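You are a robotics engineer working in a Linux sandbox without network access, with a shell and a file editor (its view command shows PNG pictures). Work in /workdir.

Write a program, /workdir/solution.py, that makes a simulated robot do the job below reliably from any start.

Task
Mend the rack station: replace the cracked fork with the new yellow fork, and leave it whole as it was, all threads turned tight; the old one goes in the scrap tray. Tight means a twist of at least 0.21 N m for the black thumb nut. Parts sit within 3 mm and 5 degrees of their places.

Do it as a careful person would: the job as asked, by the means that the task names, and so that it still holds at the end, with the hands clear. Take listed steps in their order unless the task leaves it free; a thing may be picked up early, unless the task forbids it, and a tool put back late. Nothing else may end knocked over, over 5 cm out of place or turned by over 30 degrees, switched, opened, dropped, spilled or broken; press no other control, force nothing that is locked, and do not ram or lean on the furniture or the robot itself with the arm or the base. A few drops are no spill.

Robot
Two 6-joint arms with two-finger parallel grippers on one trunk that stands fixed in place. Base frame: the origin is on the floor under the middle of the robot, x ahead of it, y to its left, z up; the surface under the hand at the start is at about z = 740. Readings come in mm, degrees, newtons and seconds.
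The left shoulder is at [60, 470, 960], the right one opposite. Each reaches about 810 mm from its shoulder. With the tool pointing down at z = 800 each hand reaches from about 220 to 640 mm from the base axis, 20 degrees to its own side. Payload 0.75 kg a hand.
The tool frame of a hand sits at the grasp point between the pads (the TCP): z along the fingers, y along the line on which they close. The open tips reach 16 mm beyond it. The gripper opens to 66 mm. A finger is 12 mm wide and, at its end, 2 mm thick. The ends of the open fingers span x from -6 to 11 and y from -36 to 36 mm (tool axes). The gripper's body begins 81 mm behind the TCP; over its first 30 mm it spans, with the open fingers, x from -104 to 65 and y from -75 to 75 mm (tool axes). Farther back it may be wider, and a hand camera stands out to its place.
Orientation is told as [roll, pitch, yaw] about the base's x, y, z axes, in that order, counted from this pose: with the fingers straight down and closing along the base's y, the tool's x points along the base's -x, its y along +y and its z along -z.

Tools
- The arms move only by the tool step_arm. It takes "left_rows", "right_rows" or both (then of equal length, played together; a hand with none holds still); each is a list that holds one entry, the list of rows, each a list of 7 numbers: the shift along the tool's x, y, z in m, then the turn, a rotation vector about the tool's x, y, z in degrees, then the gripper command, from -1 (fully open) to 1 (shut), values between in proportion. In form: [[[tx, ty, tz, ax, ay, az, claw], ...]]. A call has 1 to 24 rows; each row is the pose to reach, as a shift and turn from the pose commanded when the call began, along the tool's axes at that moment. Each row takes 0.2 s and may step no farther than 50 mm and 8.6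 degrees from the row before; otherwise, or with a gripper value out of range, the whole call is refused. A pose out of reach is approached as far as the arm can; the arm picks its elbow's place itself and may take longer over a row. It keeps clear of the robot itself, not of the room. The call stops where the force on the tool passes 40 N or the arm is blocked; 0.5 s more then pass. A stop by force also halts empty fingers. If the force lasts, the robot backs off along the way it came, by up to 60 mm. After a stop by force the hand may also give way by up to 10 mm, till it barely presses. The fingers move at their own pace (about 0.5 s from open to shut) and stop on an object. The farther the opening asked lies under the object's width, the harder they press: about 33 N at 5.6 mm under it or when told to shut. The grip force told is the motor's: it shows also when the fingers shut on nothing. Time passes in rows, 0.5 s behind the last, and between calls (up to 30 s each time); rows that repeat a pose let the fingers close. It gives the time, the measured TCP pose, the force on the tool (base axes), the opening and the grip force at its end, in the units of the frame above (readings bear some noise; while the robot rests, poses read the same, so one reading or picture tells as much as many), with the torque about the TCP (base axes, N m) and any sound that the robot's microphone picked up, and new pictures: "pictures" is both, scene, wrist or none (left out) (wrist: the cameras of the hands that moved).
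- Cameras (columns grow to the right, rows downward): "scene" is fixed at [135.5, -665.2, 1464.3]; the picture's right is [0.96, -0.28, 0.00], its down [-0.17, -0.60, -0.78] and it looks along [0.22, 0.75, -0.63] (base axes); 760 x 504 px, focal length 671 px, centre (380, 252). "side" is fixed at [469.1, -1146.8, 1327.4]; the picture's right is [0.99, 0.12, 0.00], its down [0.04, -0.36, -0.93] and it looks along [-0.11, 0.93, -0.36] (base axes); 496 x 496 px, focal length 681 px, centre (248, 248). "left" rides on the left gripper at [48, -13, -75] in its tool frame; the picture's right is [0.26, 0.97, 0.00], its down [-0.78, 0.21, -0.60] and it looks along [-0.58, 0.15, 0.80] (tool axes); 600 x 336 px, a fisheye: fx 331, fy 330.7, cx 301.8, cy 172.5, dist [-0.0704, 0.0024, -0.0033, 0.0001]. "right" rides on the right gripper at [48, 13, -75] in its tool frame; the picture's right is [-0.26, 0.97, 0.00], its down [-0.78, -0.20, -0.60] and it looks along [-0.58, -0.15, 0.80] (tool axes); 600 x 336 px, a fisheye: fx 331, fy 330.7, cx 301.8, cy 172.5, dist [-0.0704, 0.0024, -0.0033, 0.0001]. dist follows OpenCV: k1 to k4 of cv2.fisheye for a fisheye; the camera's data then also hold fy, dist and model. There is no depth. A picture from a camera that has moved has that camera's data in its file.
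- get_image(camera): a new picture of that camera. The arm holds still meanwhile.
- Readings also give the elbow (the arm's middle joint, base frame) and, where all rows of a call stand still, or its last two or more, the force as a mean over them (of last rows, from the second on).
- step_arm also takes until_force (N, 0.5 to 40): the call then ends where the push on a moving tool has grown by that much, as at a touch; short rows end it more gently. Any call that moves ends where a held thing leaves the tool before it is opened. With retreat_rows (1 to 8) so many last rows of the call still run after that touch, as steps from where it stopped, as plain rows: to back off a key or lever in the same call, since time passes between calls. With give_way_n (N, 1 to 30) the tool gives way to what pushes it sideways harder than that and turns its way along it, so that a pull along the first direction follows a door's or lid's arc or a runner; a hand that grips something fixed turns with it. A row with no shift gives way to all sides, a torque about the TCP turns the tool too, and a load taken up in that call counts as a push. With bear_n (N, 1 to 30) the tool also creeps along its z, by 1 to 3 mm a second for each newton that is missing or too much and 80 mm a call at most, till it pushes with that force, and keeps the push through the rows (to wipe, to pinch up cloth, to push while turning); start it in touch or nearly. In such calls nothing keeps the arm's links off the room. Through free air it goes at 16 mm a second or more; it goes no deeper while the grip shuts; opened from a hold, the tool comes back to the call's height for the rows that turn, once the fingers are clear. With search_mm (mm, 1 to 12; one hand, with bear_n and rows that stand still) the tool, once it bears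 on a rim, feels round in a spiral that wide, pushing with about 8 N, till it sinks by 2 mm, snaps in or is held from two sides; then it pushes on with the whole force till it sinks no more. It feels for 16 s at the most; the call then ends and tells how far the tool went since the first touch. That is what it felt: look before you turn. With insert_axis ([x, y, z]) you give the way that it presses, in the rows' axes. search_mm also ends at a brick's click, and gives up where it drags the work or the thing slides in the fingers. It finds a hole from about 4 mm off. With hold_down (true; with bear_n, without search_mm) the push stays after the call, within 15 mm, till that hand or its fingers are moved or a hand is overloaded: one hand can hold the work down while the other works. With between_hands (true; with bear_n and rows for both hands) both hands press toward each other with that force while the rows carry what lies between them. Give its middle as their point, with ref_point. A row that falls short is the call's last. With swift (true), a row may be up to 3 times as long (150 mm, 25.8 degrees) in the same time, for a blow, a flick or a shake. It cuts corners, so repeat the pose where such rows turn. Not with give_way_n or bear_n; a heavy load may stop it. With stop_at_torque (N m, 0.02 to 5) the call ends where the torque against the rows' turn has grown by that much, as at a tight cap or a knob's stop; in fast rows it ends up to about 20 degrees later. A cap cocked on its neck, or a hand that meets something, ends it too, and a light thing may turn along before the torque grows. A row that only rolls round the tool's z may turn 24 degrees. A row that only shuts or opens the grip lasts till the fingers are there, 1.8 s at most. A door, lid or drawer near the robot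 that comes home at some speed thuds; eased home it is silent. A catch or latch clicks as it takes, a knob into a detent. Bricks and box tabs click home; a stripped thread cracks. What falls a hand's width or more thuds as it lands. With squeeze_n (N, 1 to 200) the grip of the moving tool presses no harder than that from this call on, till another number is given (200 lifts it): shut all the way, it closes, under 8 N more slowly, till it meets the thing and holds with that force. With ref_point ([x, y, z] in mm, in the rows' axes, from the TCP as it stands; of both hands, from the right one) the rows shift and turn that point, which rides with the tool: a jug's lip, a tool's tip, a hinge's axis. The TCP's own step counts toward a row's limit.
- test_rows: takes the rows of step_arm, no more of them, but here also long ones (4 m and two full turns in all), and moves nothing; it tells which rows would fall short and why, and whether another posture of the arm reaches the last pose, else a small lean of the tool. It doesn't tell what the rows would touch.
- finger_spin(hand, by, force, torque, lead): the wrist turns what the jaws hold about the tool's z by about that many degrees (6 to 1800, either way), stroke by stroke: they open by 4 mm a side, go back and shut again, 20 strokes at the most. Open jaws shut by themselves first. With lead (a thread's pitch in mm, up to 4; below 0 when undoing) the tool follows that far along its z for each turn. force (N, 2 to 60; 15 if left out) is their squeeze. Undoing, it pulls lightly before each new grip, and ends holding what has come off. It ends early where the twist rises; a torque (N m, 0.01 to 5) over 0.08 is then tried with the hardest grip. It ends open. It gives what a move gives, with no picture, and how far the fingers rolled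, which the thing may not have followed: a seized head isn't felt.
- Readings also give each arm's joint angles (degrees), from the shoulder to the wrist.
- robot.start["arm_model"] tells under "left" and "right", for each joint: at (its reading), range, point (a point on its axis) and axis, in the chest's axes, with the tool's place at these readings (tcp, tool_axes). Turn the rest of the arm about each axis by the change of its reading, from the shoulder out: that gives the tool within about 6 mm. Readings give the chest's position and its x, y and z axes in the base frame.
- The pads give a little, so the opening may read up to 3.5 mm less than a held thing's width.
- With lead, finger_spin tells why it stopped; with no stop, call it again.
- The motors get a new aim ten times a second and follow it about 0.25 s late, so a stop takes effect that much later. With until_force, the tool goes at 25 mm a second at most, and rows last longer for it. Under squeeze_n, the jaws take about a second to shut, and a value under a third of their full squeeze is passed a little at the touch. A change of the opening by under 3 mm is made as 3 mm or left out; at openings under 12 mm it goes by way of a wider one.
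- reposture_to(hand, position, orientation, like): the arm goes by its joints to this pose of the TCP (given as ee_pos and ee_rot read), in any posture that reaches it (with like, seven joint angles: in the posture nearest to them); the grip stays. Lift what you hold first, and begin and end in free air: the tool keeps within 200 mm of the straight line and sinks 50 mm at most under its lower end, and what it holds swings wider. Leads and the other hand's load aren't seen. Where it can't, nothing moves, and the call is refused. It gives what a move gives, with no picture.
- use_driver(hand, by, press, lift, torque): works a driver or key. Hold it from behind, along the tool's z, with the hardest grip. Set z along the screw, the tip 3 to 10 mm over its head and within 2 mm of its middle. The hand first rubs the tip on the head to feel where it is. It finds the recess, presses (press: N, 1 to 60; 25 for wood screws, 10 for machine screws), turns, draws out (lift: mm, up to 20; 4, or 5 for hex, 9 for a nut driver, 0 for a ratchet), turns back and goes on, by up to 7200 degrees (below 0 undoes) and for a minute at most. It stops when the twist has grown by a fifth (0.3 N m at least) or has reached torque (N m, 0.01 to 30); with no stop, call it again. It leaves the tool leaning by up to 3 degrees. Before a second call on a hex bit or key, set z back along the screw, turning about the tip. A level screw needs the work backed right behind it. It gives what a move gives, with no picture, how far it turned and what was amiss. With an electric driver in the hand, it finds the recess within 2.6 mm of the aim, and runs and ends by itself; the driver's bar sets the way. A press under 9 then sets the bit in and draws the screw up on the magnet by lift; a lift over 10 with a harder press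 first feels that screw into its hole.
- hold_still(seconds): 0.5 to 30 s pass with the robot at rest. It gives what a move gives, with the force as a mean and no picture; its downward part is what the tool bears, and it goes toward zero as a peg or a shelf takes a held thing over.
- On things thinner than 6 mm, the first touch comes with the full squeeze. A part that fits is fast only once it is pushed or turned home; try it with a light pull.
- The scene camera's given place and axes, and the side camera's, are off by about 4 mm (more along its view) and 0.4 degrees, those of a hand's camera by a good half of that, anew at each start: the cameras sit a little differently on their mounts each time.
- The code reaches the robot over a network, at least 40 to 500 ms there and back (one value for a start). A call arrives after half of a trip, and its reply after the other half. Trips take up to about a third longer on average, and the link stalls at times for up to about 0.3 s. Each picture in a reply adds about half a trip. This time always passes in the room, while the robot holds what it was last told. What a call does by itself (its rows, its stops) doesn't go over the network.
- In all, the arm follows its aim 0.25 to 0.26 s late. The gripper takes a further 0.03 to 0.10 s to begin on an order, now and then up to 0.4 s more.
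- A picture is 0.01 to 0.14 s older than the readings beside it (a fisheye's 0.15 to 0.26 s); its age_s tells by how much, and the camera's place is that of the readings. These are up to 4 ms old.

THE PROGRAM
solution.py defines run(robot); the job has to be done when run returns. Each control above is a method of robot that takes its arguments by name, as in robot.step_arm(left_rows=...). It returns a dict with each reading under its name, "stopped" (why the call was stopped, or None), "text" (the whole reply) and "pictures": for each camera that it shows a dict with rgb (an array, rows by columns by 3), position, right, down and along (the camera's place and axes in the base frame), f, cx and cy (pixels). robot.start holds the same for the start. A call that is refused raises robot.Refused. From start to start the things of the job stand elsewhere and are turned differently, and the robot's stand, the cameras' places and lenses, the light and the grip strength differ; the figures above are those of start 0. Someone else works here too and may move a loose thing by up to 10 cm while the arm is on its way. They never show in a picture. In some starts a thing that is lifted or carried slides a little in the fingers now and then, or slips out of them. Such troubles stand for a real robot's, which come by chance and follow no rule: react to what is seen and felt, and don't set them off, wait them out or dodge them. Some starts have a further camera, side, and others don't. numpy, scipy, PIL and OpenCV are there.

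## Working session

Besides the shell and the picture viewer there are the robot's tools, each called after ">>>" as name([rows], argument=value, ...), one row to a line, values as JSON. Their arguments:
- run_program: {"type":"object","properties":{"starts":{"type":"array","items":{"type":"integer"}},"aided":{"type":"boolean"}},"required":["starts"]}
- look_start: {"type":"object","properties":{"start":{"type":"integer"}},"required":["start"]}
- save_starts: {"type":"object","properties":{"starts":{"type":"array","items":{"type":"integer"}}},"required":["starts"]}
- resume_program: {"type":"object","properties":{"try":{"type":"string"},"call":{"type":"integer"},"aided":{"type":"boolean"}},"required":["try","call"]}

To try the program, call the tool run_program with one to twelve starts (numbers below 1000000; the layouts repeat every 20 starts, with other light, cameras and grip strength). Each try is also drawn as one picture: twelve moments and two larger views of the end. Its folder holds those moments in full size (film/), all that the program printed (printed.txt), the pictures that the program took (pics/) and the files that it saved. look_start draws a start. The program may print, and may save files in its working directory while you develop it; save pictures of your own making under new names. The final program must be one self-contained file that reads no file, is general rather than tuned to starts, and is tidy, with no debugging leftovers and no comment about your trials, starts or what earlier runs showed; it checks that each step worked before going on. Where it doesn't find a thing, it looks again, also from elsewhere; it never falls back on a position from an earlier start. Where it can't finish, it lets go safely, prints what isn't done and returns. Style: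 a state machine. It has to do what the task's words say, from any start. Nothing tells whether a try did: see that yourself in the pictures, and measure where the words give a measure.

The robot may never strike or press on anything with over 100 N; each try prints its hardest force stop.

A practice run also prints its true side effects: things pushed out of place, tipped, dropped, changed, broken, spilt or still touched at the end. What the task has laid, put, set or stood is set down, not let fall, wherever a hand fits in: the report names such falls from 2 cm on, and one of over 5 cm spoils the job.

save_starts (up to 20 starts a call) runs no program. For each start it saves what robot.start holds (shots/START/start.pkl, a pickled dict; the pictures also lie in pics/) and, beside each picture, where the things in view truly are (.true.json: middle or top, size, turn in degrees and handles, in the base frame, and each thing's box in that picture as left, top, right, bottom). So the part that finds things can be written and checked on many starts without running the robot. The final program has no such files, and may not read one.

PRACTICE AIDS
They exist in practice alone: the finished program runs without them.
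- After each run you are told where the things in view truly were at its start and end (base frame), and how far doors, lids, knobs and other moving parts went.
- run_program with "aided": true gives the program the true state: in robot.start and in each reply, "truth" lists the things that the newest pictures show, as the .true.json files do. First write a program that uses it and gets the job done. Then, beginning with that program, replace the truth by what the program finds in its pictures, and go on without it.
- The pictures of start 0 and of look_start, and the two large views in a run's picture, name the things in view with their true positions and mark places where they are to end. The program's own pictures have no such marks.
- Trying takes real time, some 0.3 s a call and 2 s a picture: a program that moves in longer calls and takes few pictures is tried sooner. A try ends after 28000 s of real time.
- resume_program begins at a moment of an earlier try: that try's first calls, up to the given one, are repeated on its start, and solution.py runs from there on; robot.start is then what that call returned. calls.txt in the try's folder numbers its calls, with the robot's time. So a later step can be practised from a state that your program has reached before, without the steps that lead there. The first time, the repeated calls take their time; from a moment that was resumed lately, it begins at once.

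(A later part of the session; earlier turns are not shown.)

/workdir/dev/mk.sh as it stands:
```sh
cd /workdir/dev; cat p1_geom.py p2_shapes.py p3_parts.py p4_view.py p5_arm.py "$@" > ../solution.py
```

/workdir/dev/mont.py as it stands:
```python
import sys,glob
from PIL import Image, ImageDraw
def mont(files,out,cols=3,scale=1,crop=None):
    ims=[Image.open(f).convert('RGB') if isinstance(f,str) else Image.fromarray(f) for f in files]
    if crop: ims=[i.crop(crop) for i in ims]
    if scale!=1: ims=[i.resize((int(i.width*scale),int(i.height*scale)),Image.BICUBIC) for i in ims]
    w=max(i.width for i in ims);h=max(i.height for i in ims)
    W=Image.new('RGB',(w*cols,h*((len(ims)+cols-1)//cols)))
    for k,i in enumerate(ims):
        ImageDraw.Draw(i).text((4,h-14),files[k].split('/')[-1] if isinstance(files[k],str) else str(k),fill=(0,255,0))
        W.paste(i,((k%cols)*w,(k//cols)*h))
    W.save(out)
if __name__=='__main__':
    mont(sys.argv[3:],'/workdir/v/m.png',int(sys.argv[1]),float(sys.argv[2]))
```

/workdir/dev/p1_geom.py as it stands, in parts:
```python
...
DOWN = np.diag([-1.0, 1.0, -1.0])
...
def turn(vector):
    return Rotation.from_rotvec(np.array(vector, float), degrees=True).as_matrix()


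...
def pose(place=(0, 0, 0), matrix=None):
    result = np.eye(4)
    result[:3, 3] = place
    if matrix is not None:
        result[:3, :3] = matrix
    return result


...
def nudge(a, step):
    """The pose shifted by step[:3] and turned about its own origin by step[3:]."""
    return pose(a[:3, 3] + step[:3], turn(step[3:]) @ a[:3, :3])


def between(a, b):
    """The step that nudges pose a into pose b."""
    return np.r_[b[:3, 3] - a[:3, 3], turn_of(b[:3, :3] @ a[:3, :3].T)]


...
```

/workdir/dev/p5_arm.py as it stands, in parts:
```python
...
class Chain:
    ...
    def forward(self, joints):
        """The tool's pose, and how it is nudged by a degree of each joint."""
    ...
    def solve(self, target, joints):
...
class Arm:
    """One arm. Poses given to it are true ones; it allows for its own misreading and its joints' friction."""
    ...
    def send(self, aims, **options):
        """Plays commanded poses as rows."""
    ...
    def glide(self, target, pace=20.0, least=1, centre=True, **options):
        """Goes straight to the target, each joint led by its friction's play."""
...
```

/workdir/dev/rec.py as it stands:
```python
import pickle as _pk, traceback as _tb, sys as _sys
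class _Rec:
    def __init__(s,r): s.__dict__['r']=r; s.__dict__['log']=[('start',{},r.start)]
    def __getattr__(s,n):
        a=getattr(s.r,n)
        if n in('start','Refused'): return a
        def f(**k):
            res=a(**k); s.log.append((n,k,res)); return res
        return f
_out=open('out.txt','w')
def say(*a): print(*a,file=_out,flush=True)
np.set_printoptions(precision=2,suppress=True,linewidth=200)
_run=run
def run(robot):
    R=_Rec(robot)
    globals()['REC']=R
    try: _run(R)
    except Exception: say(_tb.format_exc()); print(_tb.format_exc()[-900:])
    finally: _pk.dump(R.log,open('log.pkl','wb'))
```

```bash
cd /workdir && cat dev/p1_geom.py dev/p2_shapes.py dev/p3_parts.py
```

```text
import cv2
import numpy as np
from scipy.spatial import ConvexHull
from scipy.spatial.transform import Rotation

# --------------------------------------------------------------------------
# Poses (4 x 4, millimetres and degrees)
# --------------------------------------------------------------------------

DOWN = np.diag([-1.0, 1.0, -1.0])
UP = np.array([0.0, 0.0, 1.0])


def unit(v):
    return v / (np.linalg.norm(v, axis=-1, keepdims=True) + 1e-12)


def turn(vector):
    return Rotation.from_rotvec(np.array(vector, float), degrees=True).as_matrix()


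def turn_of(matrix):
    return Rotation.from_matrix(matrix[:3, :3]).as_rotvec(degrees=True)


def pose(place=(0, 0, 0), matrix=None):
    result = np.eye(4)
    result[:3, 3] = place
    if matrix is not None:
        result[:3, :3] = matrix
    return result


def upright(x, y, z, yaw=0.0):
    return pose((x, y, z), turn((0, 0, yaw)))


def inv(a):
    return pose(-a[:3, :3].T @ a[:3, 3], a[:3, :3].T)


def carry(a, points):
    return np.asarray(points, float) @ a[:3, :3].T + a[:3, 3]


def nudge(a, step):
    """The pose shifted by step[:3] and turned about its own origin by step[3:]."""
    return pose(a[:3, 3] + step[:3], turn(step[3:]) @ a[:3, :3])


def between(a, b):
    """The step that nudges pose a into pose b."""
    return np.r_[b[:3, 3] - a[:3, 3], turn_of(b[:3, :3] @ a[:3, :3].T)]


def yaw_of(a):
    return float(np.degrees(np.arctan2(a[1, 0] - a[0, 1], a[0, 0] + a[1, 1])))


def tilt_of(a):
    return float(np.degrees(np.arccos(np.clip(abs(a[2, 2]), 0, 1))))


def wrap(angle, period=360.0):
    return (angle + period / 2) % period - period / 2


def spread(*sigmas):
    return np.diag(np.square(np.array(sigmas, float)))


# --------------------------------------------------------------------------
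# Shapes: convex solids that hide things, and the edges that show in pictures
# --------------------------------------------------------------------------

# Rough looks of the materials: (brightness, yellowness, redness).
BLACK = (55, 0, 0)
WHITE = (215, -5, 0)
STEEL = (135, -3, 0)
DARK_STEEL = (100, 0, 0)
OCHRE = (120, 90, 40)
YELLOW = (200, 160, 25)
BEIGE = (170, 20, 20)
OLIVE = (115, 20, 10)
RED = (105, 60, 140)
GROUND = (170, 0, 0)
UNKNOWN = (np.nan, np.nan, np.nan)


def ring(radius, z, centre=(0, 0), count=16):
    angle = np.arange(count) * 2 * np.pi / count
    return np.c_[centre[0] + radius * np.cos(angle), centre[1] + radius * np.sin(angle), np.full(count, z)]


class Shape:
    """A rigid thing: its solids, its fixed edges and its round sides."""

    def __init__(self, step=2.0):
        self.step = step
        self.solids = []
        self.sides = []
        self.points = np.zeros((0, 3))
        self.tangents = np.zeros((0, 3))

    def solid(self, corners, look):
        planes = np.unique(np.round(ConvexHull(corners).equations, 4), axis=0)
        corners = np.asarray(corners, float)
        middle = (corners.min(0) + corners.max(0)) / 2
        self.solids.append((planes, np.array(look, float), middle, np.linalg.norm(corners - middle, axis=1).max()))

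    def edge(self, a, b, margin=1.0):
        a, b = np.array(a, float), np.array(b, float)
        length = np.linalg.norm(b - a)
        count = max(1, int((length - 2 * margin) / self.step + 0.5))
        share = 0.5 + (np.arange(count) - (count - 1) / 2) * self.step / length
        self.add(a + share[:, None] * (b - a), np.tile(unit(b - a), (count, 1)))

    def add(self, points, tangents):
        self.points = np.r_[self.points, points]
        self.tangents = np.r_[self.tangents, tangents]

    def circle(self, radius, z, centre=(0, 0), keep=None):
        points = ring(radius, z, centre, max(12, int(2 * np.pi * radius / self.step)))
        if keep is not None:
            points = points[keep(points)]
        self.add(points, unit(np.cross(UP, points - (centre[0], centre[1], z))))

    def outline(self, corners, z, closed=True):
        for a, b in zip(corners, corners[1:] + corners[:1] if closed else corners[1:]):
            self.edge((*a, z), (*b, z))

    def prism(self, corners, z0, z1, look, edges=True):
        self.solid([(*c, z) for c in corners for z in (z0, z1)], look)
        if edges:
            self.outline(corners, z0)
            self.outline(corners, z1)
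            for c in corners:
                self.edge((*c, z0), (*c, z1))

    def box(self, x0, x1, y0, y1, z0, z1, look, edges=True):
        self.prism([(x0, y0), (x1, y0), (x1, y1), (x0, y1)], z0, z1, look, edges)

    def round(self, r0, r1, z0, z1, look, centre=(0, 0), rims=(0, 1)):
        self.solid(np.r_[ring(r0, z0, centre, 20), ring(r1, z1, centre, 20)], look)
        for k in rims:
            self.circle((r0, r1)[k], (z0, z1)[k], centre)
        self.sides.append((np.array(centre, float), r0, r1, z0, z1))

    def spot(self, radius, z, centre, look):
        """The mouth of a hole in a level face."""
        self.solid(np.r_[ring(radius, z + 0.02, centre), ring(radius, z + 0.04, centre)], look)
        self.circle(radius, z + 0.04, centre)

    def edges_from(self, eye):
        """All edge points and their directions, with the outlines of round sides as seen from eye."""
        points, tangents = [self.points], [self.tangents]
        for centre, r0, r1, z0, z1 in self.sides:
            slope = (r1 - r0) / (z1 - z0)
            offset = eye[:2] - centre
            cosine = (r0 + slope * (eye[2] - z0)) / (np.linalg.norm(offset) + 1e-9)
            if abs(cosine) >= 0.98:
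                continue
            count = max(1, int((z1 - z0) / self.step))
            share = (np.arange(count)[:, None] + 0.5) / count
            for sign in (-1, 1):
                angle = np.arctan2(offset[1], offset[0]) + sign * np.arccos(cosine)
                out = np.array([np.cos(angle), np.sin(angle)])
                a, b = np.r_[centre + r0 * out, z0], np.r_[centre + r1 * out, z1]
                points.append(a + share * (b - a))
                tangents.append(np.tile(unit(b - a), (count, 1)))
        return np.concatenate(points), np.concatenate(tangents)

    def hit(self, eye, rays, shrink=0.0):
        """For rays from eye: the distance to the nearest solid, and the look of the face that is met."""
        depth = np.full(len(rays), np.inf)
        looks = np.zeros((len(rays), 3))
        rise = np.zeros(len(rays))
        for planes, look, middle, radius in self.solids:
            along = rays @ (middle - eye)
            near = np.flatnonzero(np.sum((middle - eye) ** 2) - along ** 2 < radius ** 2)
            if not len(near):
                continue
            slope = rays[near] @ planes[:, :3].T
            slope[np.abs(slope) < 1e-9] = 1e-9
            reach = -(planes[:, :3] @ eye + planes[:, 3] + shrink) / slope
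            entries = np.where(slope < 0, reach, -np.inf)
            enter = entries.max(1)
            met = (enter < np.where(slope > 0, reach, np.inf).min(1)) & (enter > 0) & (enter < depth[near])
            depth[near[met]] = enter[met]
            looks[near[met]] = look
            rise[near[met]] = planes[entries[met].argmax(1), 2]
        return depth, looks * (0.75 + 0.25 * rise[:, None])


def finger_shapes(side):
    """A finger's blade and knuckle; the blade's tip lies at y = 0."""
    def at(x, y, z):
        return np.array([x, side * y, z])

    front = [at(8.7, 0, 14.9), at(8.7, 1.7, 14.9), at(14.9, 15.4, -16), at(21.3, 26.5, -46)]
    back = [at(-1.2, 0, 14.9), at(-12.2, 3.0, -16), at(-23.0, 6.0, -46)]
    blade = Shape(1.5)
    blade.solid(front + back + [at(-1.2, 1.7, 14.9), at(25.7, 8, -67), at(25.7, 33, -67), at(-30.6, 8, -67),
                                at(-30.6, 33, -67)], BLACK)
    for a, b in [(back[0], front[0]), *zip(front, front[1:]), *zip(back, back[1:])]:
        blade.edge(a, b, 0.3)
    knuckle = Shape(1.0)
    knuckle.round(12.0, 12.0, 3.0, 25.5, BLACK, rims=())
    return blade, knuckle


FINGERS = {side: finger_shapes(side) for side in (-1, 1)}


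def fingers(gap):
    """The fingers in the tool's frame."""
    group = []
    for side, (blade, knuckle) in FINGERS.items():
        group.append((blade, pose((0, side * gap / 2, 0))))
        group.append((knuckle, pose((16.3, side * gap / 2, -52.8), turn((-90 * side, 0, 0)))))
    return group


# The station's frame: origin on the table under the block's middle, the fork reaching out along -x.
BLOCK_TOP = 70.0
BAR_SEAT = 84.0
NUT_SEAT = 96.0
STUD_TOP = 110.0
PIN_TOP = 80.0
STUD_Y = 48.0
PIN_Y = 14.0
SLOT_X = -60.0
HOLDER_SEAT = 28.0


def base_shape():
    shape = Shape()
    shape.box(-29.8, 29.8, -84.8, 84.8, 0, 6.2, BLACK)
    shape.box(-24.6, 24.6, -65.6, 65.6, 6.2, BLOCK_TOP, WHITE)
    label = [(-24.7, -60.3, 38.7), (-24.7, -25.8, 38.7), (-24.7, -25.8, 55.3), (-24.7, -60.3, 55.3)]
    shape.solid(label + [(x + 0.02, y, z) for x, y, z in label], BLACK)
    for a, b in zip(label, label[1:] + label[:1]):
        shape.edge(a, b)
    for side in (-1, 1):
        shape.round(3.9, 3.9, BLOCK_TOP, STUD_TOP, DARK_STEEL, (0, side * STUD_Y))
        shape.round(3.0, 3.0, BLOCK_TOP, PIN_TOP, DARK_STEEL, (0, side * PIN_Y))
    return shape


def fork_shape(look):
    """Origin on the underside, between the two holes."""
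    shape = Shape()
    shape.box(-23.8, 22, -28, 28, 0, 14, look)
    for side in (-1, 1):
        arc = [(SLOT_X + 18.5 * np.cos(a), side * 18.5 * np.sin(a)) for a in np.radians(np.linspace(0, 90, 7))]
        prong = [(-73, side * 18.5), (-82, side * 21.6), (-82, side * 26), (-76.2, side * 28)]
        for z in (0, 10):
            shape.outline(arc + prong + [(-23.8, side * 28)], z, closed=False)
        shape.prism([arc[-1], *prong, (SLOT_X, side * 28)], 0, 10, look, edges=False)
        for a, b in zip(arc[::2], arc[2::2]):
            shape.prism([a, b, (b[0], side * 28), (-23.8, side * 28), (-23.8, a[1])], 0, 10, look, edges=False)
        shape.spot(3.2, 14, (0, side * PIN_Y), DARK_STEEL)
    return shape


def bar_shape():
    """Origin under the middle; the bar lies along y."""
    shape = Shape()
    shape.box(-12, 12, -62, 62, 0, 12, STEEL)
    return shape


def nut_shape():
    """Origin under the hub."""
    shape = Shape(1.5)
    shape.round(8.05, 8.05, 0, 7.1, BLACK, rims=(0,))
    shape.round(14.7, 14.7, 7.1, 19, BLACK)
    return shape


def holder_shape():
    """Origin under the nose; the flanges' flats face along x."""
    shape = Shape()
    for z0, z1 in ((35, 38.5), (52, 55.8)):
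        rim = ring(23.3, 0, count=24)
        rim[:, 0] = np.clip(rim[:, 0], -20.9, 20.9)
        shape.solid(np.r_[rim + (0, 0, z0), rim + (0, 0, z1)], BEIGE)
        for z in (z0, z1):
            shape.circle(23.3, z, keep=lambda points: np.abs(points[:, 0]) < 20.5)
            for x in (-20.9, 20.9):
                shape.edge((x, -10, z), (x, 10, z))
    shape.round(15.4, 15.4, 0, 5.4, BLACK, rims=(0,))
    shape.round(18.2, 18.2, 5.4, 22, BLACK)
    shape.round(14, 14, 22, 35, DARK_STEEL, rims=())
    shape.round(18, 18, 38.5, 52, DARK_STEEL, rims=())
    shape.round(15.8, 8.4, 55.8, 104.8, OLIVE)
    shape.round(8.05, 8.05, 104.8, 108.4, BLACK)
    shape.round(3.5, 3.5, 108.4, 119.5, BLACK, rims=())
    shape.round(6, 6, 119.5, 123.5, BLACK)
    return shape


BASE = base_shape()
OLD_FORK = fork_shape(OCHRE)
NEW_FORK = fork_shape(YELLOW)
BAR = bar_shape()
NUT = nut_shape()
HOLDER = holder_shape()
```

```bash
cd /workdir && cat dev/p4_view.py dev/p5_arm.py dev/x1.py
```

```text
# --------------------------------------------------------------------------
# Pictures, and the fitting of shapes to the edges in them
# --------------------------------------------------------------------------

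class View:
    """One picture with its lens. Poses of things are told in the camera's frame."""

    def __init__(self, picture):
        self.rgb = np.asarray(picture["rgb"], np.float32)
        self.focus = np.array([picture["f"], picture.get("fy", picture["f"])], float)
        self.centre = np.array([picture["cx"], picture["cy"]], float)
        self.dist = np.array(picture["dist"], float) if picture.get("model") == "fisheye" else None
        u, _, v = np.linalg.svd(np.array([picture["right"], picture["down"], picture["along"]], float).T)
        self.told = pose(picture["position"], u @ v)
        self.height, self.width = self.rgb.shape[:2]
        red, green, blue = np.moveaxis(self.rgb, 2, 0)
        self.planes = np.dstack([0.35 * red + 0.5 * green + 0.15 * blue, (red + green) / 2 - blue, red - green])
        self.slopes = {}
        self.blockers = []

    def bend(self, angle):
        square = angle * angle
        k = self.dist
        return 1 + square * (k[0] + square * (k[1] + square * (k[2] + square * k[3])))

    def project(self, points):
        flat = points[..., :2]
        if self.dist is None:
            return self.centre + self.focus * flat / np.maximum(points[..., 2:], 1e-6)
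        radius = np.linalg.norm(flat, axis=-1, keepdims=True) + 1e-9
        angle = np.minimum(np.arctan2(radius, points[..., 2:]), 1.5)
        return self.centre + self.focus * flat * (angle * self.bend(angle) / radius)

    def rays(self, pixels):
        flat = (np.asarray(pixels, float) - self.centre) / self.focus
        if self.dist is None:
            return unit(np.concatenate([flat, np.ones_like(flat[..., :1])], -1))
        radius = np.linalg.norm(flat, axis=-1, keepdims=True) + 1e-9
        angle = radius
        for _ in range(8):
            angle = radius / self.bend(np.minimum(angle, 1.4))
        return np.concatenate([flat * np.sin(angle) / radius, np.cos(angle)], -1)

    def inside(self, pixels, margin=3):
        u, v = pixels[..., 0], pixels[..., 1]
        within = (u > margin) & (u < self.width - 1 - margin) & (v > margin) & (v < self.height - 1 - margin)
        if self.dist is not None:
            within &= np.hypot(u - self.centre[0], v - self.centre[1]) < 0.53 * self.width
        return within

    def slope(self, blur):
        """Colour gradients, across and down, against the local brightness."""
        if blur not in self.slopes:
            smooth = cv2.GaussianBlur(self.planes, (0, 0), blur)
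            scale = (blur + 1) * 15 / (cv2.GaussianBlur(self.planes[..., 0], (0, 0), 6)[..., None] + 30)
            self.slopes[blur] = [cv2.Sobel(smooth, cv2.CV_32F, 1 - k, k) * scale for k in (0, 1)]
        return self.slopes[blur]


def sample(image, pixels):
    return cv2.remap(image, pixels.astype(np.float32), None, cv2.INTER_LINEAR, borderMode=cv2.BORDER_REPLICATE)


def trace(things, rays, shrink=0.0):
    """The nearest of the things, each a shape and its pose, along rays from the camera."""
    depth = np.full(len(rays), np.inf)
    looks = np.tile(np.array(GROUND, float), (len(rays), 1))
    for shape, at in things:
        reach, look = shape.hit(inv(at)[:3, 3], rays @ at[:3, :3], shrink)
        nearer = reach < depth
        depth[nearer], looks[nearer] = reach[nearer], look[nearer]
    return depth, looks


class Edges:
    """The edges of a group of things that show in a view, and the contrast to expect across each."""

    def __init__(self, view, group, at, others=(), clear=4.0, margin=3):
        self.view = view
        things = [(shape, at @ place) for shape, place in group]
        points, tangents = [], []
        for shape, place in things:
            own_points, own_tangents = shape.edges_from(inv(place)[:3, 3])
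            points.append(carry(place, own_points))
            tangents.append(own_tangents @ place[:3, :3].T)
        points, tangents = np.concatenate(points), np.concatenate(tangents)
        pixels = view.project(points)
        along = view.project(points + 0.1 * tangents) - pixels
        distance = np.linalg.norm(points, axis=1)
        keep = view.inside(pixels, margin) & (points[:, 2] > 10)
        keep &= np.linalg.norm(along, axis=1) > 0.025 * view.focus[0] / distance
        things += list(others)
        index = np.flatnonzero(keep)
        index = index[trace(things, unit(points[index]), 0.3)[0] > distance[index] - 0.5]
        points, pixels, distance = points[index], pixels[index], distance[index]
        normals = unit(along[index])[:, ::-1] * (1, -1)
        sides = [trace(things, view.rays(pixels + 1.3 * k * normals))[1] for k in (-1, 1)]
        contrast = sides[1] - sides[0]
        keep = np.linalg.norm(np.nan_to_num(contrast), axis=1) > 22
        for offset in ((clear, 0), (-clear, 0), (0, clear), (0, -clear)):
            keep &= trace(view.blockers, view.rays(pixels + offset))[0] > distance
        self.points = carry(inv(at), points[keep])
        self.normals = normals[keep]
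        self.colours = unit(contrast[keep])
        self.weights = np.minimum(np.linalg.norm(contrast[keep], axis=1) / 80, 1.0)

    def thin(self, count):
        index = np.unique(np.linspace(0, len(self.points) - 1, count).astype(int))
        self.points, self.normals = self.points[index], self.normals[index]
        self.colours, self.weights = self.colours[index], self.weights[index]

    def response(self, pixels, blur):
        """How strongly the expected edges show at pixels, an array of edges by places."""
        across, down = (np.einsum("npc,nc->np", sample(s, pixels), self.colours) for s in self.view.slope(blur))
        strength = across * self.normals[:, :1] + down * self.normals[:, 1:]
        askew = across * self.normals[:, 1:] - down * self.normals[:, :1]
        return strength - 0.5 * np.abs(askew)

    def match(self, at, reach, blur):
        """The way to the likeliest edge along each normal, in pixels, and the trust in it."""
        pixels = self.view.project(carry(at, self.points))
        steps = np.arange(-reach - 0.5, reach + 0.75, 0.5)
        profile = self.response(pixels[:, None] + steps[None, :, None] * self.normals[:, None], blur)
        left, middle, right = profile[:, :-2], profile[:, 1:-1], profile[:, 2:]
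        quality = np.where((middle >= left) & (middle > right) & (middle > 8), middle / (np.abs(middle) + 40), 0)
        best = (quality * np.exp(-0.5 * (steps[1:-1] / (0.7 * reach)) ** 2)).argmax(1)
        pick = np.arange(len(best)), best
        shift = 0.25 * (left[pick] - right[pick]) / np.minimum(left[pick] - 2 * middle[pick] + right[pick], -1e-6)
        return steps[1:-1][best] + np.clip(shift, -0.5, 0.5), quality[pick]

    def score(self, at):
        """The share of the expected edges that are found in place."""
        if len(self.points) < 8:
            return 0.0
        way, quality = self.match(at, 2.5, 0.8)
        return float(np.sum(self.weights * np.minimum(quality * 2, 1) * np.exp(-0.5 * (way / 1.2) ** 2))
                     / self.weights.sum())


def image_motion(view, at, points):
    """How the points' pixels move with a nudge of their pose: points by 2 by 6."""
    placed = carry(at, points)
    pixels = view.project(placed)
    shift = np.stack([(view.project(placed + 0.05 * axis) - pixels) / 0.05 for axis in np.eye(3)], -1)
    return np.concatenate([shift, np.radians(1) * np.cross((placed - at[:3, 3])[:, None], shift)], -1)


class Fit:
    """Where a group lies in the camera's frame, how sure that is, and how well its edges show."""

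    def __init__(self, at, doubt, score=0.0, count=0):
        self.at, self.doubt, self.score, self.count = at, doubt, score, count


def refine(view, group, at, guess, doubt, others=(), reaches=(6, 4, 3, 2.5, 2.5)):
    """Draws the group from the pose at on to the nearest edges; guess and doubt are what was known before."""
    known = np.linalg.inv(doubt)
    edges, stiffness = None, known
    for k, reach in enumerate(reaches):
        if k % 2 == 0:
            edges = Edges(view, group, at, others)
        if len(edges.points) < 8:
            return Fit(guess, doubt)
        way, quality = edges.match(at, reach, max(0.8, reach / 4))
        motion = np.einsum("nij,ni->nj", image_motion(view, at, edges.points), edges.normals)
        pull, step = known @ between(at, guess), np.zeros(6)
        for width in (0.7, 0.45, 0.35):
            weight = 0.6 * edges.weights * quality / (1 + ((way - motion @ step) / (width * reach)) ** 2) ** 2
            stiffness = known + motion.T @ (motion * weight[:, None])
            step = np.linalg.solve(stiffness, pull + motion.T @ (weight * way))
        at = nudge(at, step)
    return Fit(at, np.linalg.inv(stiffness), edges.score(at), len(edges.points))


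def locate(view, group, guess, doubt, others=(), tries=3):
    """Finds the group in the view within the doubt about its guessed pose."""
    edges = Edges(view, group, guess, others)
    if len(edges.points) < 8:
        return Fit(guess, doubt)
    random = np.random.default_rng(0)
    edges.thin(160)
    pixels = view.project(carry(guess, edges.points))
    root = np.linalg.cholesky(doubt)
    motion = image_motion(view, guess, edges.points) @ root
    _, sizes, axes = np.linalg.svd(motion.reshape(-1, 6) / np.sqrt(len(pixels)), full_matrices=False)
    if sizes[0] < 1.5:
        return refine(view, group, guess, guess, doubt, others)
    motion = motion @ axes.T
    count = int(np.clip(20 * np.prod(np.maximum(sizes / 1.5, 1)), 300, 5000))
    pool = random.normal(0, 1.2, (count, 6)) * np.minimum(sizes / 3, 1)
    for blur, kept in ((3.0, 40), (2.0, 25), (1.2, 0)):
        found = edges.response(pixels[:, None] + np.einsum("nij,pj->npi", motion, pool), blur)
        merit = edges.weights @ (found / (np.abs(found) + 30)) / edges.weights.sum() - 0.004 * np.sum(pool ** 2, 1)
        pool = pool[np.argsort(-merit)]
        if kept:
            children = np.repeat(distinct(pool, sizes, blur, kept), 40, 0)
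            children[np.arange(len(children)) % 40 > 0] += (
                random.normal(0, 1, (len(children) // 40 * 39, 6)) * np.minimum(0.7 * blur / sizes, 0.6))
            pool = children
    starts = [nudge(guess, root @ axes.T @ z) for z in distinct(pool, sizes, 4.0, tries)]
    fits = [refine(view, group, start, guess, doubt, others) for start in starts]
    known = np.linalg.inv(doubt)
    return max(fits, key=lambda f: f.score - 0.004 * between(f.at, guess) @ known @ between(f.at, guess))


def distinct(pool, sizes, apart, count):
    """The first members of the pool that lie some pixels apart."""
    chosen = pool[:1]
    for member in pool[1:400]:
        if len(chosen) < count and np.linalg.norm((chosen - member) * sizes, axis=1).min() > apart:
            chosen = np.r_[chosen, member[None]]
    return chosen


# --------------------------------------------------------------------------
# The arms
# --------------------------------------------------------------------------

TOOL_LENGTH = 199.75
WRIST_REACH = 602.0


class Chain:
    """An arm's six joints."""

    def __init__(self, model, chest):
        used = [k for k, axis in enumerate(model["axis"]) if any(axis)]
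        self.used = used
        self.rest = np.array(model["at"], float)[used]
        self.limits = np.array(model["range"], float)[used]
        self.axes = unit(np.array(model["axis"], float)[used] @ chest[:3, :3].T)
        self.points = carry(chest, np.array(model["point"], float)[used])
        u, _, v = np.linalg.svd(np.array(model["tool_axes"], float).T)
        self.tool = chest @ pose(model["tcp"], u @ v)
        self.shoulder = self.points[1]

    def forward(self, joints):
        """The tool's pose, and how it is nudged by a degree of each joint."""
        link = np.eye(4)
        axes, points = [], []
        for axis, point, swing in zip(self.axes, self.points, turn(self.axes * (joints - self.rest)[:, None])):
            axes.append(link[:3, :3] @ axis)
            points.append(carry(link, point))
            link = link @ pose(point - swing @ point, swing)
        tool = link @ self.tool
        return tool, np.r_[np.radians(1) * np.cross(axes, tool[:3, 3] - points).T, np.array(axes).T]

    def solve(self, target, joints):
        joints = np.array(joints, float)
        for _ in range(30):
            tool, jacobian = self.forward(joints)
            miss = between(tool, target)
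            if np.abs(miss).max() < 0.003:
                break
            step = np.linalg.solve(jacobian.T @ jacobian + 1e-5 * np.eye(6), jacobian.T @ miss)
            joints += step * min(1, 15 / np.abs(step).max())
            joints[2] = max(joints[2], 14.0)
        return joints

    def stretch(self, tool):
        return np.linalg.norm(tool[:3, 3] - TOOL_LENGTH * tool[:3, 2] - self.shoulder)


class Arm:
    """One arm. Poses given to it are true ones; it allows for its own misreading and its joints' friction."""

    def __init__(self, robot, side):
        self.robot, self.side = robot, side
        start = robot.start
        u, _, v = np.linalg.svd(np.array(start["chest axes"], float).T)
        self.chain = Chain(start["arm_model"][side], pose(start["chest position"], u @ v))
        self.absorb(start)
        self.aim = self.read.copy()
        self.claw = -1.0
        self.sag = np.zeros(6)
        self.play = np.array([0.3, 0.8, 0.6, 0.22, 0.35, 0.3])
        self.mount = None
        self.bias = np.zeros(18)
        self.bias_doubt = spread(1.5, 1, 1, 2.5, 2.5, 2, 6, 6, 3, 1, 1, 1, *WANDER)
        self.last_seen = self.read.copy()

    def absorb(self, reply):
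        value = lambda name: reply[f"{self.side}_{name}"]
        self.read = pose(value("ee_pos"), Rotation.from_euler("xyz", value("ee_rot"), degrees=True).as_matrix() @ DOWN)
        self.joints = self.chain.solve(self.read, np.array(value("joint angles"), float)[self.chain.used])
        self.gap, self.grip = value("finger_gap"), value("finger_force")
        self.force, self.torque = np.array(value("ft_force"), float), np.array(value("torque"), float)
        self.reply = reply

    # What the arm reads against where it is.

    def bias_map(self, joints):
        return np.c_[self.chain.forward(joints)[1], np.eye(6), np.eye(6)]

    @property
    def tool(self):
        return nudge(self.read, self.bias_map(self.joints) @ self.bias)

    def as_read(self, target):
        read, joints = target, self.joints
        for _ in range(3):
            joints = self.chain.solve(read, joints)
            read = nudge(target, -self.bias_map(joints) @ self.bias)
        return read

    def wander(self):
        """Lets the local part of the misreading fade with the way travelled."""
        step = between(self.last_seen, self.read)
        kept = np.exp(-(1.0 + np.linalg.norm(step[:3]) + np.linalg.norm(step[3:])) / 150)
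        fade = np.r_[np.ones(12), np.full(6, kept)]
        self.bias *= fade
        self.bias_doubt = self.bias_doubt * np.outer(fade, fade) + np.diag(np.r_[np.zeros(12), (1 - kept ** 2) * WANDER ** 2])
        self.last_seen = self.read.copy()

    def tool_doubt(self):
        mapping = self.bias_map(self.joints)
        return mapping @ self.bias_doubt @ mapping.T

    def learn(self, tool, doubt):
        """Takes in that the tool is at this pose, which leaves this doubt."""
        mapping = self.bias_map(self.joints)
        before = self.tool_doubt()
        gain = self.bias_doubt @ mapping.T @ np.linalg.inv(before)
        self.bias = self.bias + gain @ (between(self.read, tool) - mapping @ self.bias)
        self.bias_doubt = self.bias_doubt - gain @ (before - doubt) @ gain.T

    # Moving.

    def send(self, aims, **options):
        """Plays commanded poses as rows."""
        rows = []
        for aim in aims:
            step = inv(self.aim) @ aim
            rows.append([*map(float, step[:3, 3] / 1000), *map(float, turn_of(step)), float(self.claw)])
        reply = self.robot.step_arm(**{f"{self.side}_rows": [rows]}, **options)
        self.aim = aims[-1]
        self.absorb(reply)
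        return reply

    def glide(self, target, pace=20.0, least=1, centre=True, **options):
        """Goes straight to the target, each joint led by its friction's play."""
        goal = self.as_read(target)
        step = between(self.read, goal)
        count = max(least, int(np.ceil(max(np.linalg.norm(step[:3]) / pace, np.linalg.norm(step[3:]) / 6))))
        if count > 19:
            self.glide(nudge(self.tool, between(self.tool, target) / 2), pace, least, **options)
            return self.glide(target, pace, least, centre, **options)
        joints, aims = self.joints, []
        begin = self.joints
        for k in range(count):
            before, joints = joints, self.chain.solve(nudge(self.read, step * (k + 1) / count), joints)
            lead = np.clip((joints - before) * count / 0.04, -1, 1)
            aims.append(self.chain.forward(joints + self.sag + lead * self.play)[0])
        aims += [aims[-1]] * 2
        if centre:
            aims.append(self.chain.forward(joints + self.sag)[0])
        reply = self.send(aims, **options)
        self.trace = (begin, joints, self.joints, lead, self.sag.copy())
        self.sag += np.where(np.abs(lead) > 0.99, joints - self.joints, 0) * 0.7
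        return reply


WANDER = np.array([1.0, 1.0, 1.0, 0.4, 0.4, 0.4])


def run(robot):
    a=Arm(robot,'right')
    T=pose([380,-150,900],turn((0,0,50))@DOWN)
    a.glide(T); q0=a.joints+[0,-.4,.2,0,0,0]
    amp=np.array([0,0,0,.6,.8,.8])
    def step(u,n=1):
        c=q0+u*amp; a.send([a.chain.forward(c)[0]]*n)
    for i in range(4): step(0)
    for u in np.r_[np.linspace(0,1,11),np.linspace(1,-1,21),np.linspace(-1,0,11)]: step(u)
    for u in (1,-1,1,0,-1,0,.5,0,-.5,0):
        for i in range(2): step(u)
```

View /workdir/start0/pics/000_scene.png

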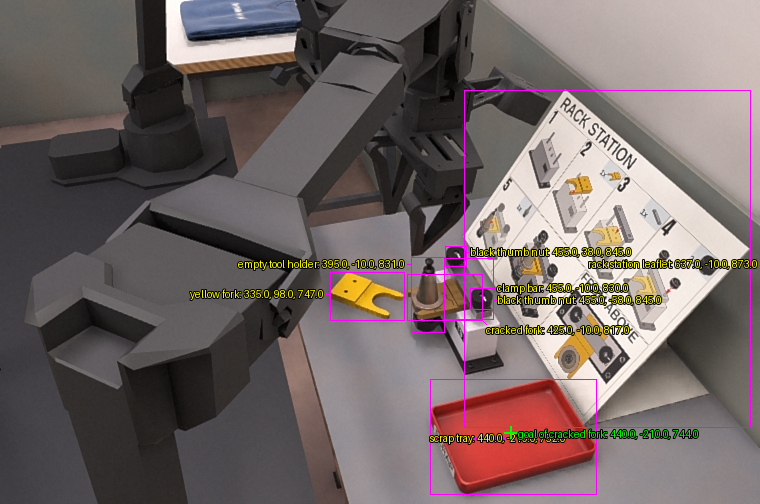

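View /workdir/start0/pics/000_left.png

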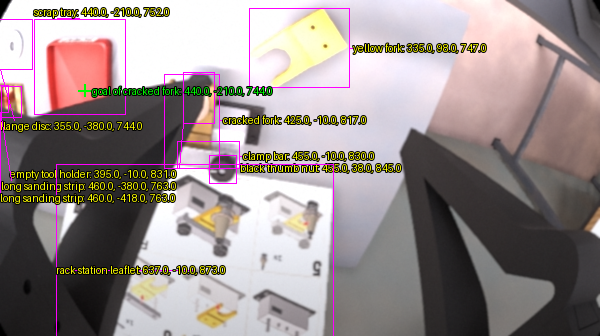

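```bash
cd /workdir && cat dev/parmodel.py dev/model0.py && cat shots/0/pics/000_scene.true.json
```

```text
exec(open('/workdir/dev/model0.py').read()); exec(open('/workdir/dev/p3_parts.py').read())
PAR=dict(px=30.,py=86.,pz=6.,bx=23.,by=66.,ly0=-61.,ly1=-27.,lz0=41.,lz1=57.,sr=4.,sz=110.,hubr=8.5,hubz=6.,nr=14.7,nz=19.,bore=4.,
  sx=-23.,fz=10.,slot=18.,tipx=-82.,tipo=26.,tipi=23.,ko=-76.,ki=-72.,holey=14.,holer=3.5,holex=0.,
  flr=23.5,flat=21.,fl1=84.,lo1=69.,lo0=65.,gr=17.5,t0=15.9,t1=9.,tz=132.,pr=8.,pz1=137.,kr=5.5,kz=153.,hexr=19.,hz0=32.,hz1=50.,neck=14.,nose=14.,pinr=3.,pinz=80.,barh=4.5)
def mk_base(p):
    s=Shape()
    s.box(-p['px'],p['px'],-p['py'],p['py'],0,p['pz'],BLACK)
    s.box(-p['bx'],p['bx'],-p['by'],p['by'],p['pz'],70,WHITE)
    x=-p['bx']-.05
    s.solid([(a,b,c) for a in (x,x+.02) for b in (p['ly0'],p['ly1']) for c in (p['lz0'],p['lz1'])],BLACK)
    q=[(x,p['ly0'],p['lz0']),(x,p['ly1'],p['lz0']),(x,p['ly1'],p['lz1']),(x,p['ly0'],p['lz1'])]
    for a,b in zip(q,q[1:]+q[:1]): s.edge(a,b)
    for y in (-48,48): s.round(p['sr'],p['sr'],70,p['sz'],DARK_STEEL,(0,y))
    for y in (-1,1): s.round(p['pinr'],p['pinr'],70,p['pinz'],DARK_STEEL,(p['holex'],y*p['holey']))
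    return s
def mk_bar(p):
    s=Shape(); s.box(-12,12,-62,62,0,12,STEEL); return s
def mk_nut(p):
    s=Shape(1.5); s.round(p['hubr'],p['hubr'],0,p['hubz'],BLACK,rims=(0,)); s.round(p['nr'],p['nr'],p['hubz'],p['nz'],BLACK); return s
def mk_fork(p,look):
    s=Shape(); s.box(p['sx'],22,-28,28,0,14,look)
    A=np.radians(np.linspace(0,90,7))
    for g in (-1,1):
        arc=[(-60+p['slot']*np.cos(a),g*p['slot']*np.sin(a)) for a in A]
        line=arc+[(p['ki'],g*p['slot']),(p['tipx'],g*p['tipi']),(p['tipx'],g*p['tipo']),(p['ko'],g*28),(p['sx'],g*28)]
        for z in (0,p['fz']): s.outline(line,z,False)
        s.prism(line[6:11]+[(-60,g*28)],0,p['fz'],look,False)
        for k in (0,2,4): s.prism([arc[k],arc[k+2],(arc[k+2][0],g*28),(p['sx'],g*28),(p['sx'],arc[k][1])],0,p['fz'],look,False)
        c=(p['holex'],g*p['holey'])
        s.solid(np.r_[ring(p['holer'],14.02,c),ring(p['holer'],14.04,c)],DARK_STEEL); s.circle(p['holer'],14.04,c)
    return s
def mk_holder(p):
    s=Shape()
    for z0,z1 in ((p['fz']+70,p['fl1']),(p['lo0'],p['lo1'])):
        R=ring(p['flr'],0,count=24); R[:,0]=np.clip(R[:,0],-p['flat'],p['flat'])
        s.solid(np.r_[R+(0,0,z0),R+(0,0,z1)],BEIGE)
        for z in (z0,z1):
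            s.circle(p['flr'],z,keep=lambda q:np.abs(q[:,0])<20.5)
            for g in (-1,1): s.edge((g*p['flat'],-10,z),(g*p['flat'],10,z))
    s.round(p['gr'],p['gr'],p['lo1'],p['fz']+70,DARK_STEEL,rims=())
    s.round(p['t0'],p['t1'],p['fl1'],p['tz'],OLIVE)
    s.round(p['pr'],p['pr'],p['tz'],p['pz1'],BLACK)
    s.round(3.5,3.5,p['pz1'],p['kz']-6,BLACK,rims=())
    s.round(p['kr'],p['kr'],p['kz']-6,p['kz']-2,BLACK)
    s.round(p['neck'],p['neck'],p['hz1'],p['lo0'],DARK_STEEL,rims=())
    s.round(p['hexr'],p['hexr'],p['hz0'],p['hz1'],BLACK)
    s.round(p['nose'],p['nose'],28,p['hz0'],BLACK,rims=(0,))
    return s
_c={}
def memo(f,p,*a):
    class Spy(dict):
        def __getitem__(s,k): used.add(k); return dict.__getitem__(s,k)
    for used_,vals,res in _c.setdefault((f.__name__,a),[]):
        if all(p[k]==v for k,v in zip(used_,vals)): return res
    used=set(); res=f(Spy(p),*a); u=sorted(used); _c[f.__name__,a]=_c[f.__name__,a][-40:]+[(u,[p[k] for k in u],res)]; return res
def build(p,what):
    G=[]
    if 'B' in what: G.append((memo(mk_base,p),pose()))
    if 'b' in what: G.append((memo(mk_bar,p),pose((0,0,84))))
    if 'l' in what: G.append((memo(mk_nut,p),pose((0,48,96))))
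    if 'r' in what: G.append((memo(mk_nut,p),pose((0,-48,96))))
    if 'f' in what: G.append((memo(mk_fork,p,OCHRE),pose((0,0,70))))
    if 'y' in what: G.append((memo(mk_fork,p,YELLOW),pose((0,0,70))))
    if 'h' in what: G.append((memo(mk_holder,p),pose((-60,0,0))))
    return G
def mount(d,h):
    v=View(d['pictures'][h]); g=inv(v.told)@toolpose(d,h)
    f=locate(v,fingers(d[h+'_finger_gap']),g,spread(2,2,2.5,.25,.25,.25)); return inv(f.at),f.score
def tool_doubt(cam,tool,body,C):
    """doubt of a body in the camera frame from the doubt C of the tool in the world"""
    R=cam[:3,:3].T; G=np.zeros((6,6)); G[:3,:3]=G[3:,3:]=-R; G[:3,3:]=np.radians(1)*R@np.cross(np.eye(3),body[:3,3]-tool[:3,3])
    return G@C@G.T
import sys; sys.path.insert(0,'/workdir/dev')
exec(open('/workdir/dev/p1_geom.py').read()); exec(open('/workdir/dev/p2_shapes.py').read()); exec(open('/workdir/dev/p4_view.py').read())
import pickle
from scipy.optimize import least_squares
from mont import mont
np.set_printoptions(precision=2,suppress=True,linewidth=200)
def load(run):
    L=pickle.load(open(run+'/log.pkl','rb'))
    return L,[(h,p,e) for e in L for h,p in (e[3].get('pictures') or {}).items()]
def draw(view,items,scale=2,gamma=.8):
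    im=cv2.resize((255*(view.rgb/255)**gamma).astype(np.uint8),None,fx=scale,fy=scale,interpolation=cv2.INTER_CUBIC)
    for pts,col in items:
        for u in pts: cv2.circle(im,tuple(np.round(((u+.5)*scale-.5)*16).astype(int).tolist()),12,col,-1,cv2.LINE_AA,4)
    return im
def toolpose(r,h): return pose(r[h+'_ee_pos'],Rotation.from_euler('xyz',r[h+'_ee_rot'],degrees=True).as_matrix()@DOWN)
from scipy.spatial import cKDTree
def jac(view,at,points,normals):
    Q=carry(at,points); u=view.project(Q); arm=Q-at[:3,3]
    g=np.stack([np.sum((view.project(Q+.05*e)-u)*normals,1)/.05 for e in np.eye(3)],1)
    return np.c_[g,np.radians(1)*np.cross(arm,g)]
def allpts(group,at):
    P,T=[],[]
    for sh,pl in group:
        a,b=sh.edges_from(inv(at@pl)[:3,3]); P.append(carry(pl,a)); T.append(b@pl[:3,:3].T)
    return np.concatenate(P),np.concatenate(T)
def calibrate(par,free,items,poses,prior,build,sched,psig=3.,verbose=True):
    """items: (view, key, extra); poses[key] camera<-body ; prior[key]=(pose,cov); build(par,extra)->group"""
    keys=list(poses); par=dict(par); par0=dict(par)
    for reach,blur in sched:
        n=len(free)+6*len(keys); H=np.zeros((n,n)); g=np.zeros(n); tot=[]
        cache={}
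        def B(name,extra):
            k=(name,repr(extra))
            if k not in cache:
                q=dict(par)
                if name: q[name]+=.2
                cache[k]=build(q,extra)
            return cache[k]
        for view,key,extra in items:
            at=poses[key]; G=B(None,extra); E=Edges(view,G,at)
            if len(E.points)<5: continue
            way,q=E.match(at,reach,blur); w=E.weights*q/(1+(way/(.3*reach))**2)**2*.5
            J=np.zeros((len(way),n)); o=len(free)+6*keys.index(key); Jp=jac(view,at,E.points,E.normals); J[:,o:o+6]=Jp
            P0,T0=allpts(G,at); i0=cKDTree(P0).query(E.points)[1]
            for j,name in enumerate(free):
                P1,T1=allpts(B(name,extra),at)
                if len(P1)==len(P0): d=P1[i0]-E.points
                else:
                    i1=cKDTree(np.c_[P1,5*T1]).query(np.c_[E.points,5*T0[i0]])[1]; d=P1[i1]-E.points
                tt=T0[i0]; d-=np.sum(d*tt,1)[:,None]*tt
                J[:,j]=np.sum((d@at[:3,:3].T)*Jp[:,:3],1)/.2
            H+=J.T@(J*w[:,None]); g+=J.T@(w*way); tot.append(np.sum(q*(np.abs(way)<1))/q.sum())
        for j,name in enumerate(free): H[j,j]+=1/psig**2; g[j]+=(par0[name]-par[name])/psig**2
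        for i,k in enumerate(keys):
            o=len(free)+6*i; I=np.linalg.inv(prior[k][1]); H[o:o+6,o:o+6]+=I; g[o:o+6]+=I@between(poses[k],prior[k][0])
        x=np.linalg.solve(H,g)
        for j,name in enumerate(free): par[name]+=x[j]
        for i,k in enumerate(keys): poses[k]=nudge(poses[k],x[len(free)+6*i:][:6])
        if verbose: print(reach,'inl %.2f'%np.mean(tot))
    sd=np.sqrt(np.diag(np.linalg.inv(H)))
    print(', '.join('%s=%.2f(%.2f)'%(k,par[k],s) for k,s in zip(free,sd)))
    return par
def plot(series,out,cols=2,W=800,H=300):
    ims=[]
    for title,ys in series:
        im=np.full((H,W,3),255,np.uint8); al=np.concatenate(ys); lo,hi=al.min(),al.max()+1e-9
        for g in np.linspace(lo,hi,5):
            y=int(H-20-(g-lo)/(hi-lo)*(H-40)); cv2.line(im,(0,y),(W,y),(220,220,220)); cv2.putText(im,'%.2f'%g,(2,y),0,.4,(0,0,0))
        for y,c in zip(ys,[(200,0,0),(0,0,220),(0,150,0),(0,0,0)]):
            p=np.c_[np.linspace(45,W-10,len(y)),H-20-(np.array(y)-lo)/(hi-lo)*(H-40)].astype(np.int32); cv2.polylines(im,[p],False,c,1,cv2.LINE_AA)
            for u in p: cv2.circle(im,tuple(u.tolist()),2,c,-1)
        cv2.putText(im,title,(60,14),0,.5,(0,0,0)); ims.append(im)
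    mont(ims,out,cols)
{"time_s": 0.0, "things": [{"name": "yellow fork", "centre": [335.0, 98.0, 747.0], "size": [56.0, 104.0, 14.0], "yaw": 46.0, "tilt": 0, "foot_top_z": [740.0, 754.0], "box": [330, 272, 404, 320]}, {"name": "clamp bar", "centre": [455.0, -10.0, 830.0], "size": [124.0, 24.0, 12.0], "yaw": -90.0, "tilt": 0, "foot_top_z": [824.0, 836.0], "box": [444, 258, 493, 319]}, {"name": "empty tool holder", "centre": [395.0, -10.0, 831.0], "size": [47.0, 42.0, 125.0], "yaw": -90.0, "tilt": 0, "foot_top_z": [768.0, 893.0], "box": [411, 257, 444, 332]}, {"name": "black thumb nut", "centre": [455.0, 38.0, 845.0], "size": [30.0, 30.0, 19.0], "yaw": -90.0, "tilt": 0, "foot_top_z": [836.0, 855.0], "box": [445, 246, 466, 266]}, {"name": "black thumb nut", "centre": [455.0, -58.0, 845.0], "size": [30.0, 30.0, 19.0], "yaw": -90.0, "tilt": 0, "foot_top_z": [836.0, 855.0], "box": [470, 288, 493, 309]}, {"name": "cracked fork", "centre": [425.0, -10.0, 817.0], "size": [56.0, 104.0, 14.0], "yaw": -90.0, "tilt": 0, "foot_top_z": [810.0, 824.0], "box": [407, 274, 482, 320]}, {"name": "fork scrap", "top": [440.0, -210.0, 744.0], "size": [114.0, 174.0], "yaw": -90.0}, {"name": "scrap tray", "centre": [440.0, -210.0, 752.0], "size": [120.0, 180.0, 25.0], "yaw": -90.0, "tilt": 0, "foot_top_z": [740.0, 765.0], "box": [430, 379, 596, 494]}, {"name": "flange disc", "centre": [355.0, -380.0, 744.0], "size": [56.0, 56.0, 8.0], "yaw": -90.0, "tilt": 0, "foot_top_z": [740.0, 748.0]}, {"name": "long sanding strip", "centre": [460.0, -380.0, 763.0], "size": [50.0, 8.0, 35.0], "yaw": 0.0, "tilt": 0, "foot_top_z": [746.0, 781.0]}, {"name": "rack station leaflet", "centre": [637.0, -10.0, 873.0], "size": [420.0, 193.0, 265.0], "yaw": -90.0, "tilt": 0, "foot_top_z": [740.0, 1005.0], "box": [464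, 90, 750, 427]}, {"name": "long sanding strip", "centre": [460.0, -418.0, 763.0], "size": [50.0, 8.0, 35.0], "yaw": 0.0, "tilt": 0, "foot_top_z": [746.0, 781.0]}]}
```

```bash
cd /workdir && cat > dev/x1.py <<'EOF'

def run(robot):
    rng=np.random.default_rng(1)
    a=Arm(robot,'right')
    play=np.array([0.35, 0.9, 0.8, 0.3, 0.5, 0.4])
    T=pose([400,-130,900],turn((0,0,20))@DOWN)
    a.glide(T)
    F=lambda q:a.chain.forward(q)[0]
    J=a.chain.forward(a.joints)[1]; say(J)
    dirn=-np.sign(J[2]); dirn[[0,3,5]]=1; say(dirn)
    for mode in 'ABCD':
        c=np.zeros(6) if mode!='B' else np.array([0,-.4,.2,0,0,0])
        for t in range(3):
            q=a.chain.solve(nudge(T,np.r_[rng.uniform(-4,4,3),rng.uniform(-1,1,3)]),a.joints)
            for it in range(4):
                if mode=='A': seq=[q+c-dirn*(2*play+.4)*u for u in (1,1,1,.5,.25,.1,0,0)]
                if mode=='C': seq=[q+c-dirn*(2*play+.4)*u for u in (1,1,1,0,0,0)]
                if mode=='D': seq=[q+c-dirn*(2*play+.4)*u for u in (1,1,1,.4,.3,.25,.2,.15,.1,.075,.05,.025,0,0)]
                if mode=='B': seq=[q+c+dirn*play*A*(-1)**k for k,A in enumerate(np.linspace(1.4,.4,11)) for _ in range(2)]+[q+c]
                a.send([F(s) for s in seq])
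                e=a.joints-q; say(mode,t,it,e,between(F(q),a.read)[:3],c)
                c=c-e
EOF
sh dev/mk.sh x1.py rec.py
```

```text
(no output)
```

>>> run_program(starts=[0], aided=true)

```text
start 0: the program ran to its end; ended at 165 s after 49 calls; force stops 0; side effects: none; picture: runs/007_start0/film.png
truly, at the start (base frame, mm): yellow fork middle [335.0, 98.0, 747.0], turned 46.0 degrees; clamp bar middle [455.0, -10.0, 830.0], turned -90.0 degrees; empty tool holder middle [395.0, -10.0, 831.0], turned -90.0 degrees; black thumb nut middle [455.0, 38.0, 845.0], turned -90.0 degrees; black thumb nut middle [455.0, -58.0, 845.0], turned -90.0 degrees; cracked fork middle [425.0, -10.0, 817.0], turned -90.0 degrees; fork scrap top [440.0, -210.0, 744.0], turned -90.0 degrees; scrap tray middle [440.0, -210.0, 752.0], turned -90.0 degrees; flange disc middle [355.0, -380.0, 744.0], turned -90.0 degrees; long sanding strip middle [460.0, -380.0, 763.0], turned 0.0 degrees; rack station leaflet middle [637.0, -10.0, 873.0], turned -90.0 degrees; long sanding strip middle [460.0, -418.0, 763.0], turned 0.0 degrees
truly, at the end (base frame, mm): yellow fork middle [335.0, 98.0, 747.0], turned 46.0 degrees; clamp bar middle [455.0, -10.0, 830.0], turned -90.0 degrees; empty tool holder middle [395.0, -10.0, 831.0], turned -90.0 degrees; black thumb nut middle [455.0, 38.0, 845.0], turned -90.0 degrees; black thumb nut middle [455.0, -58.0, 845.0], turned -90.0 degrees; cracked fork middle [425.0, -10.0, 817.0], turned -90.0 degrees; fork scrap top [440.0, -210.0, 744.0], turned -90.0 degrees; scrap tray middle [440.0, -210.0, 752.0], turned -90.0 degrees; rack station leaflet middle [637.0, -10.0, 873.0], turned -90.0 degrees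; long sanding strip middle [460.0, -380.0, 763.0], turned 0.0 degrees; flange disc middle [355.0, -380.0, 744.0], turned -90.0 degrees; long sanding strip middle [460.0, -418.0, 763.0], turned 0.0 degrees; long sanding strip middle [460.0, -456.0, 763.0], turned 0.0 degrees; flange disc middle [355.0, -470.0, 744.0], turned -90.0 degrees; long strip rack middle [460.0, -475.0, 747.0], turned -90.0 degrees; long sanding strip middle [460.0, -494.0, 763.0], turned 0.0 degrees
```

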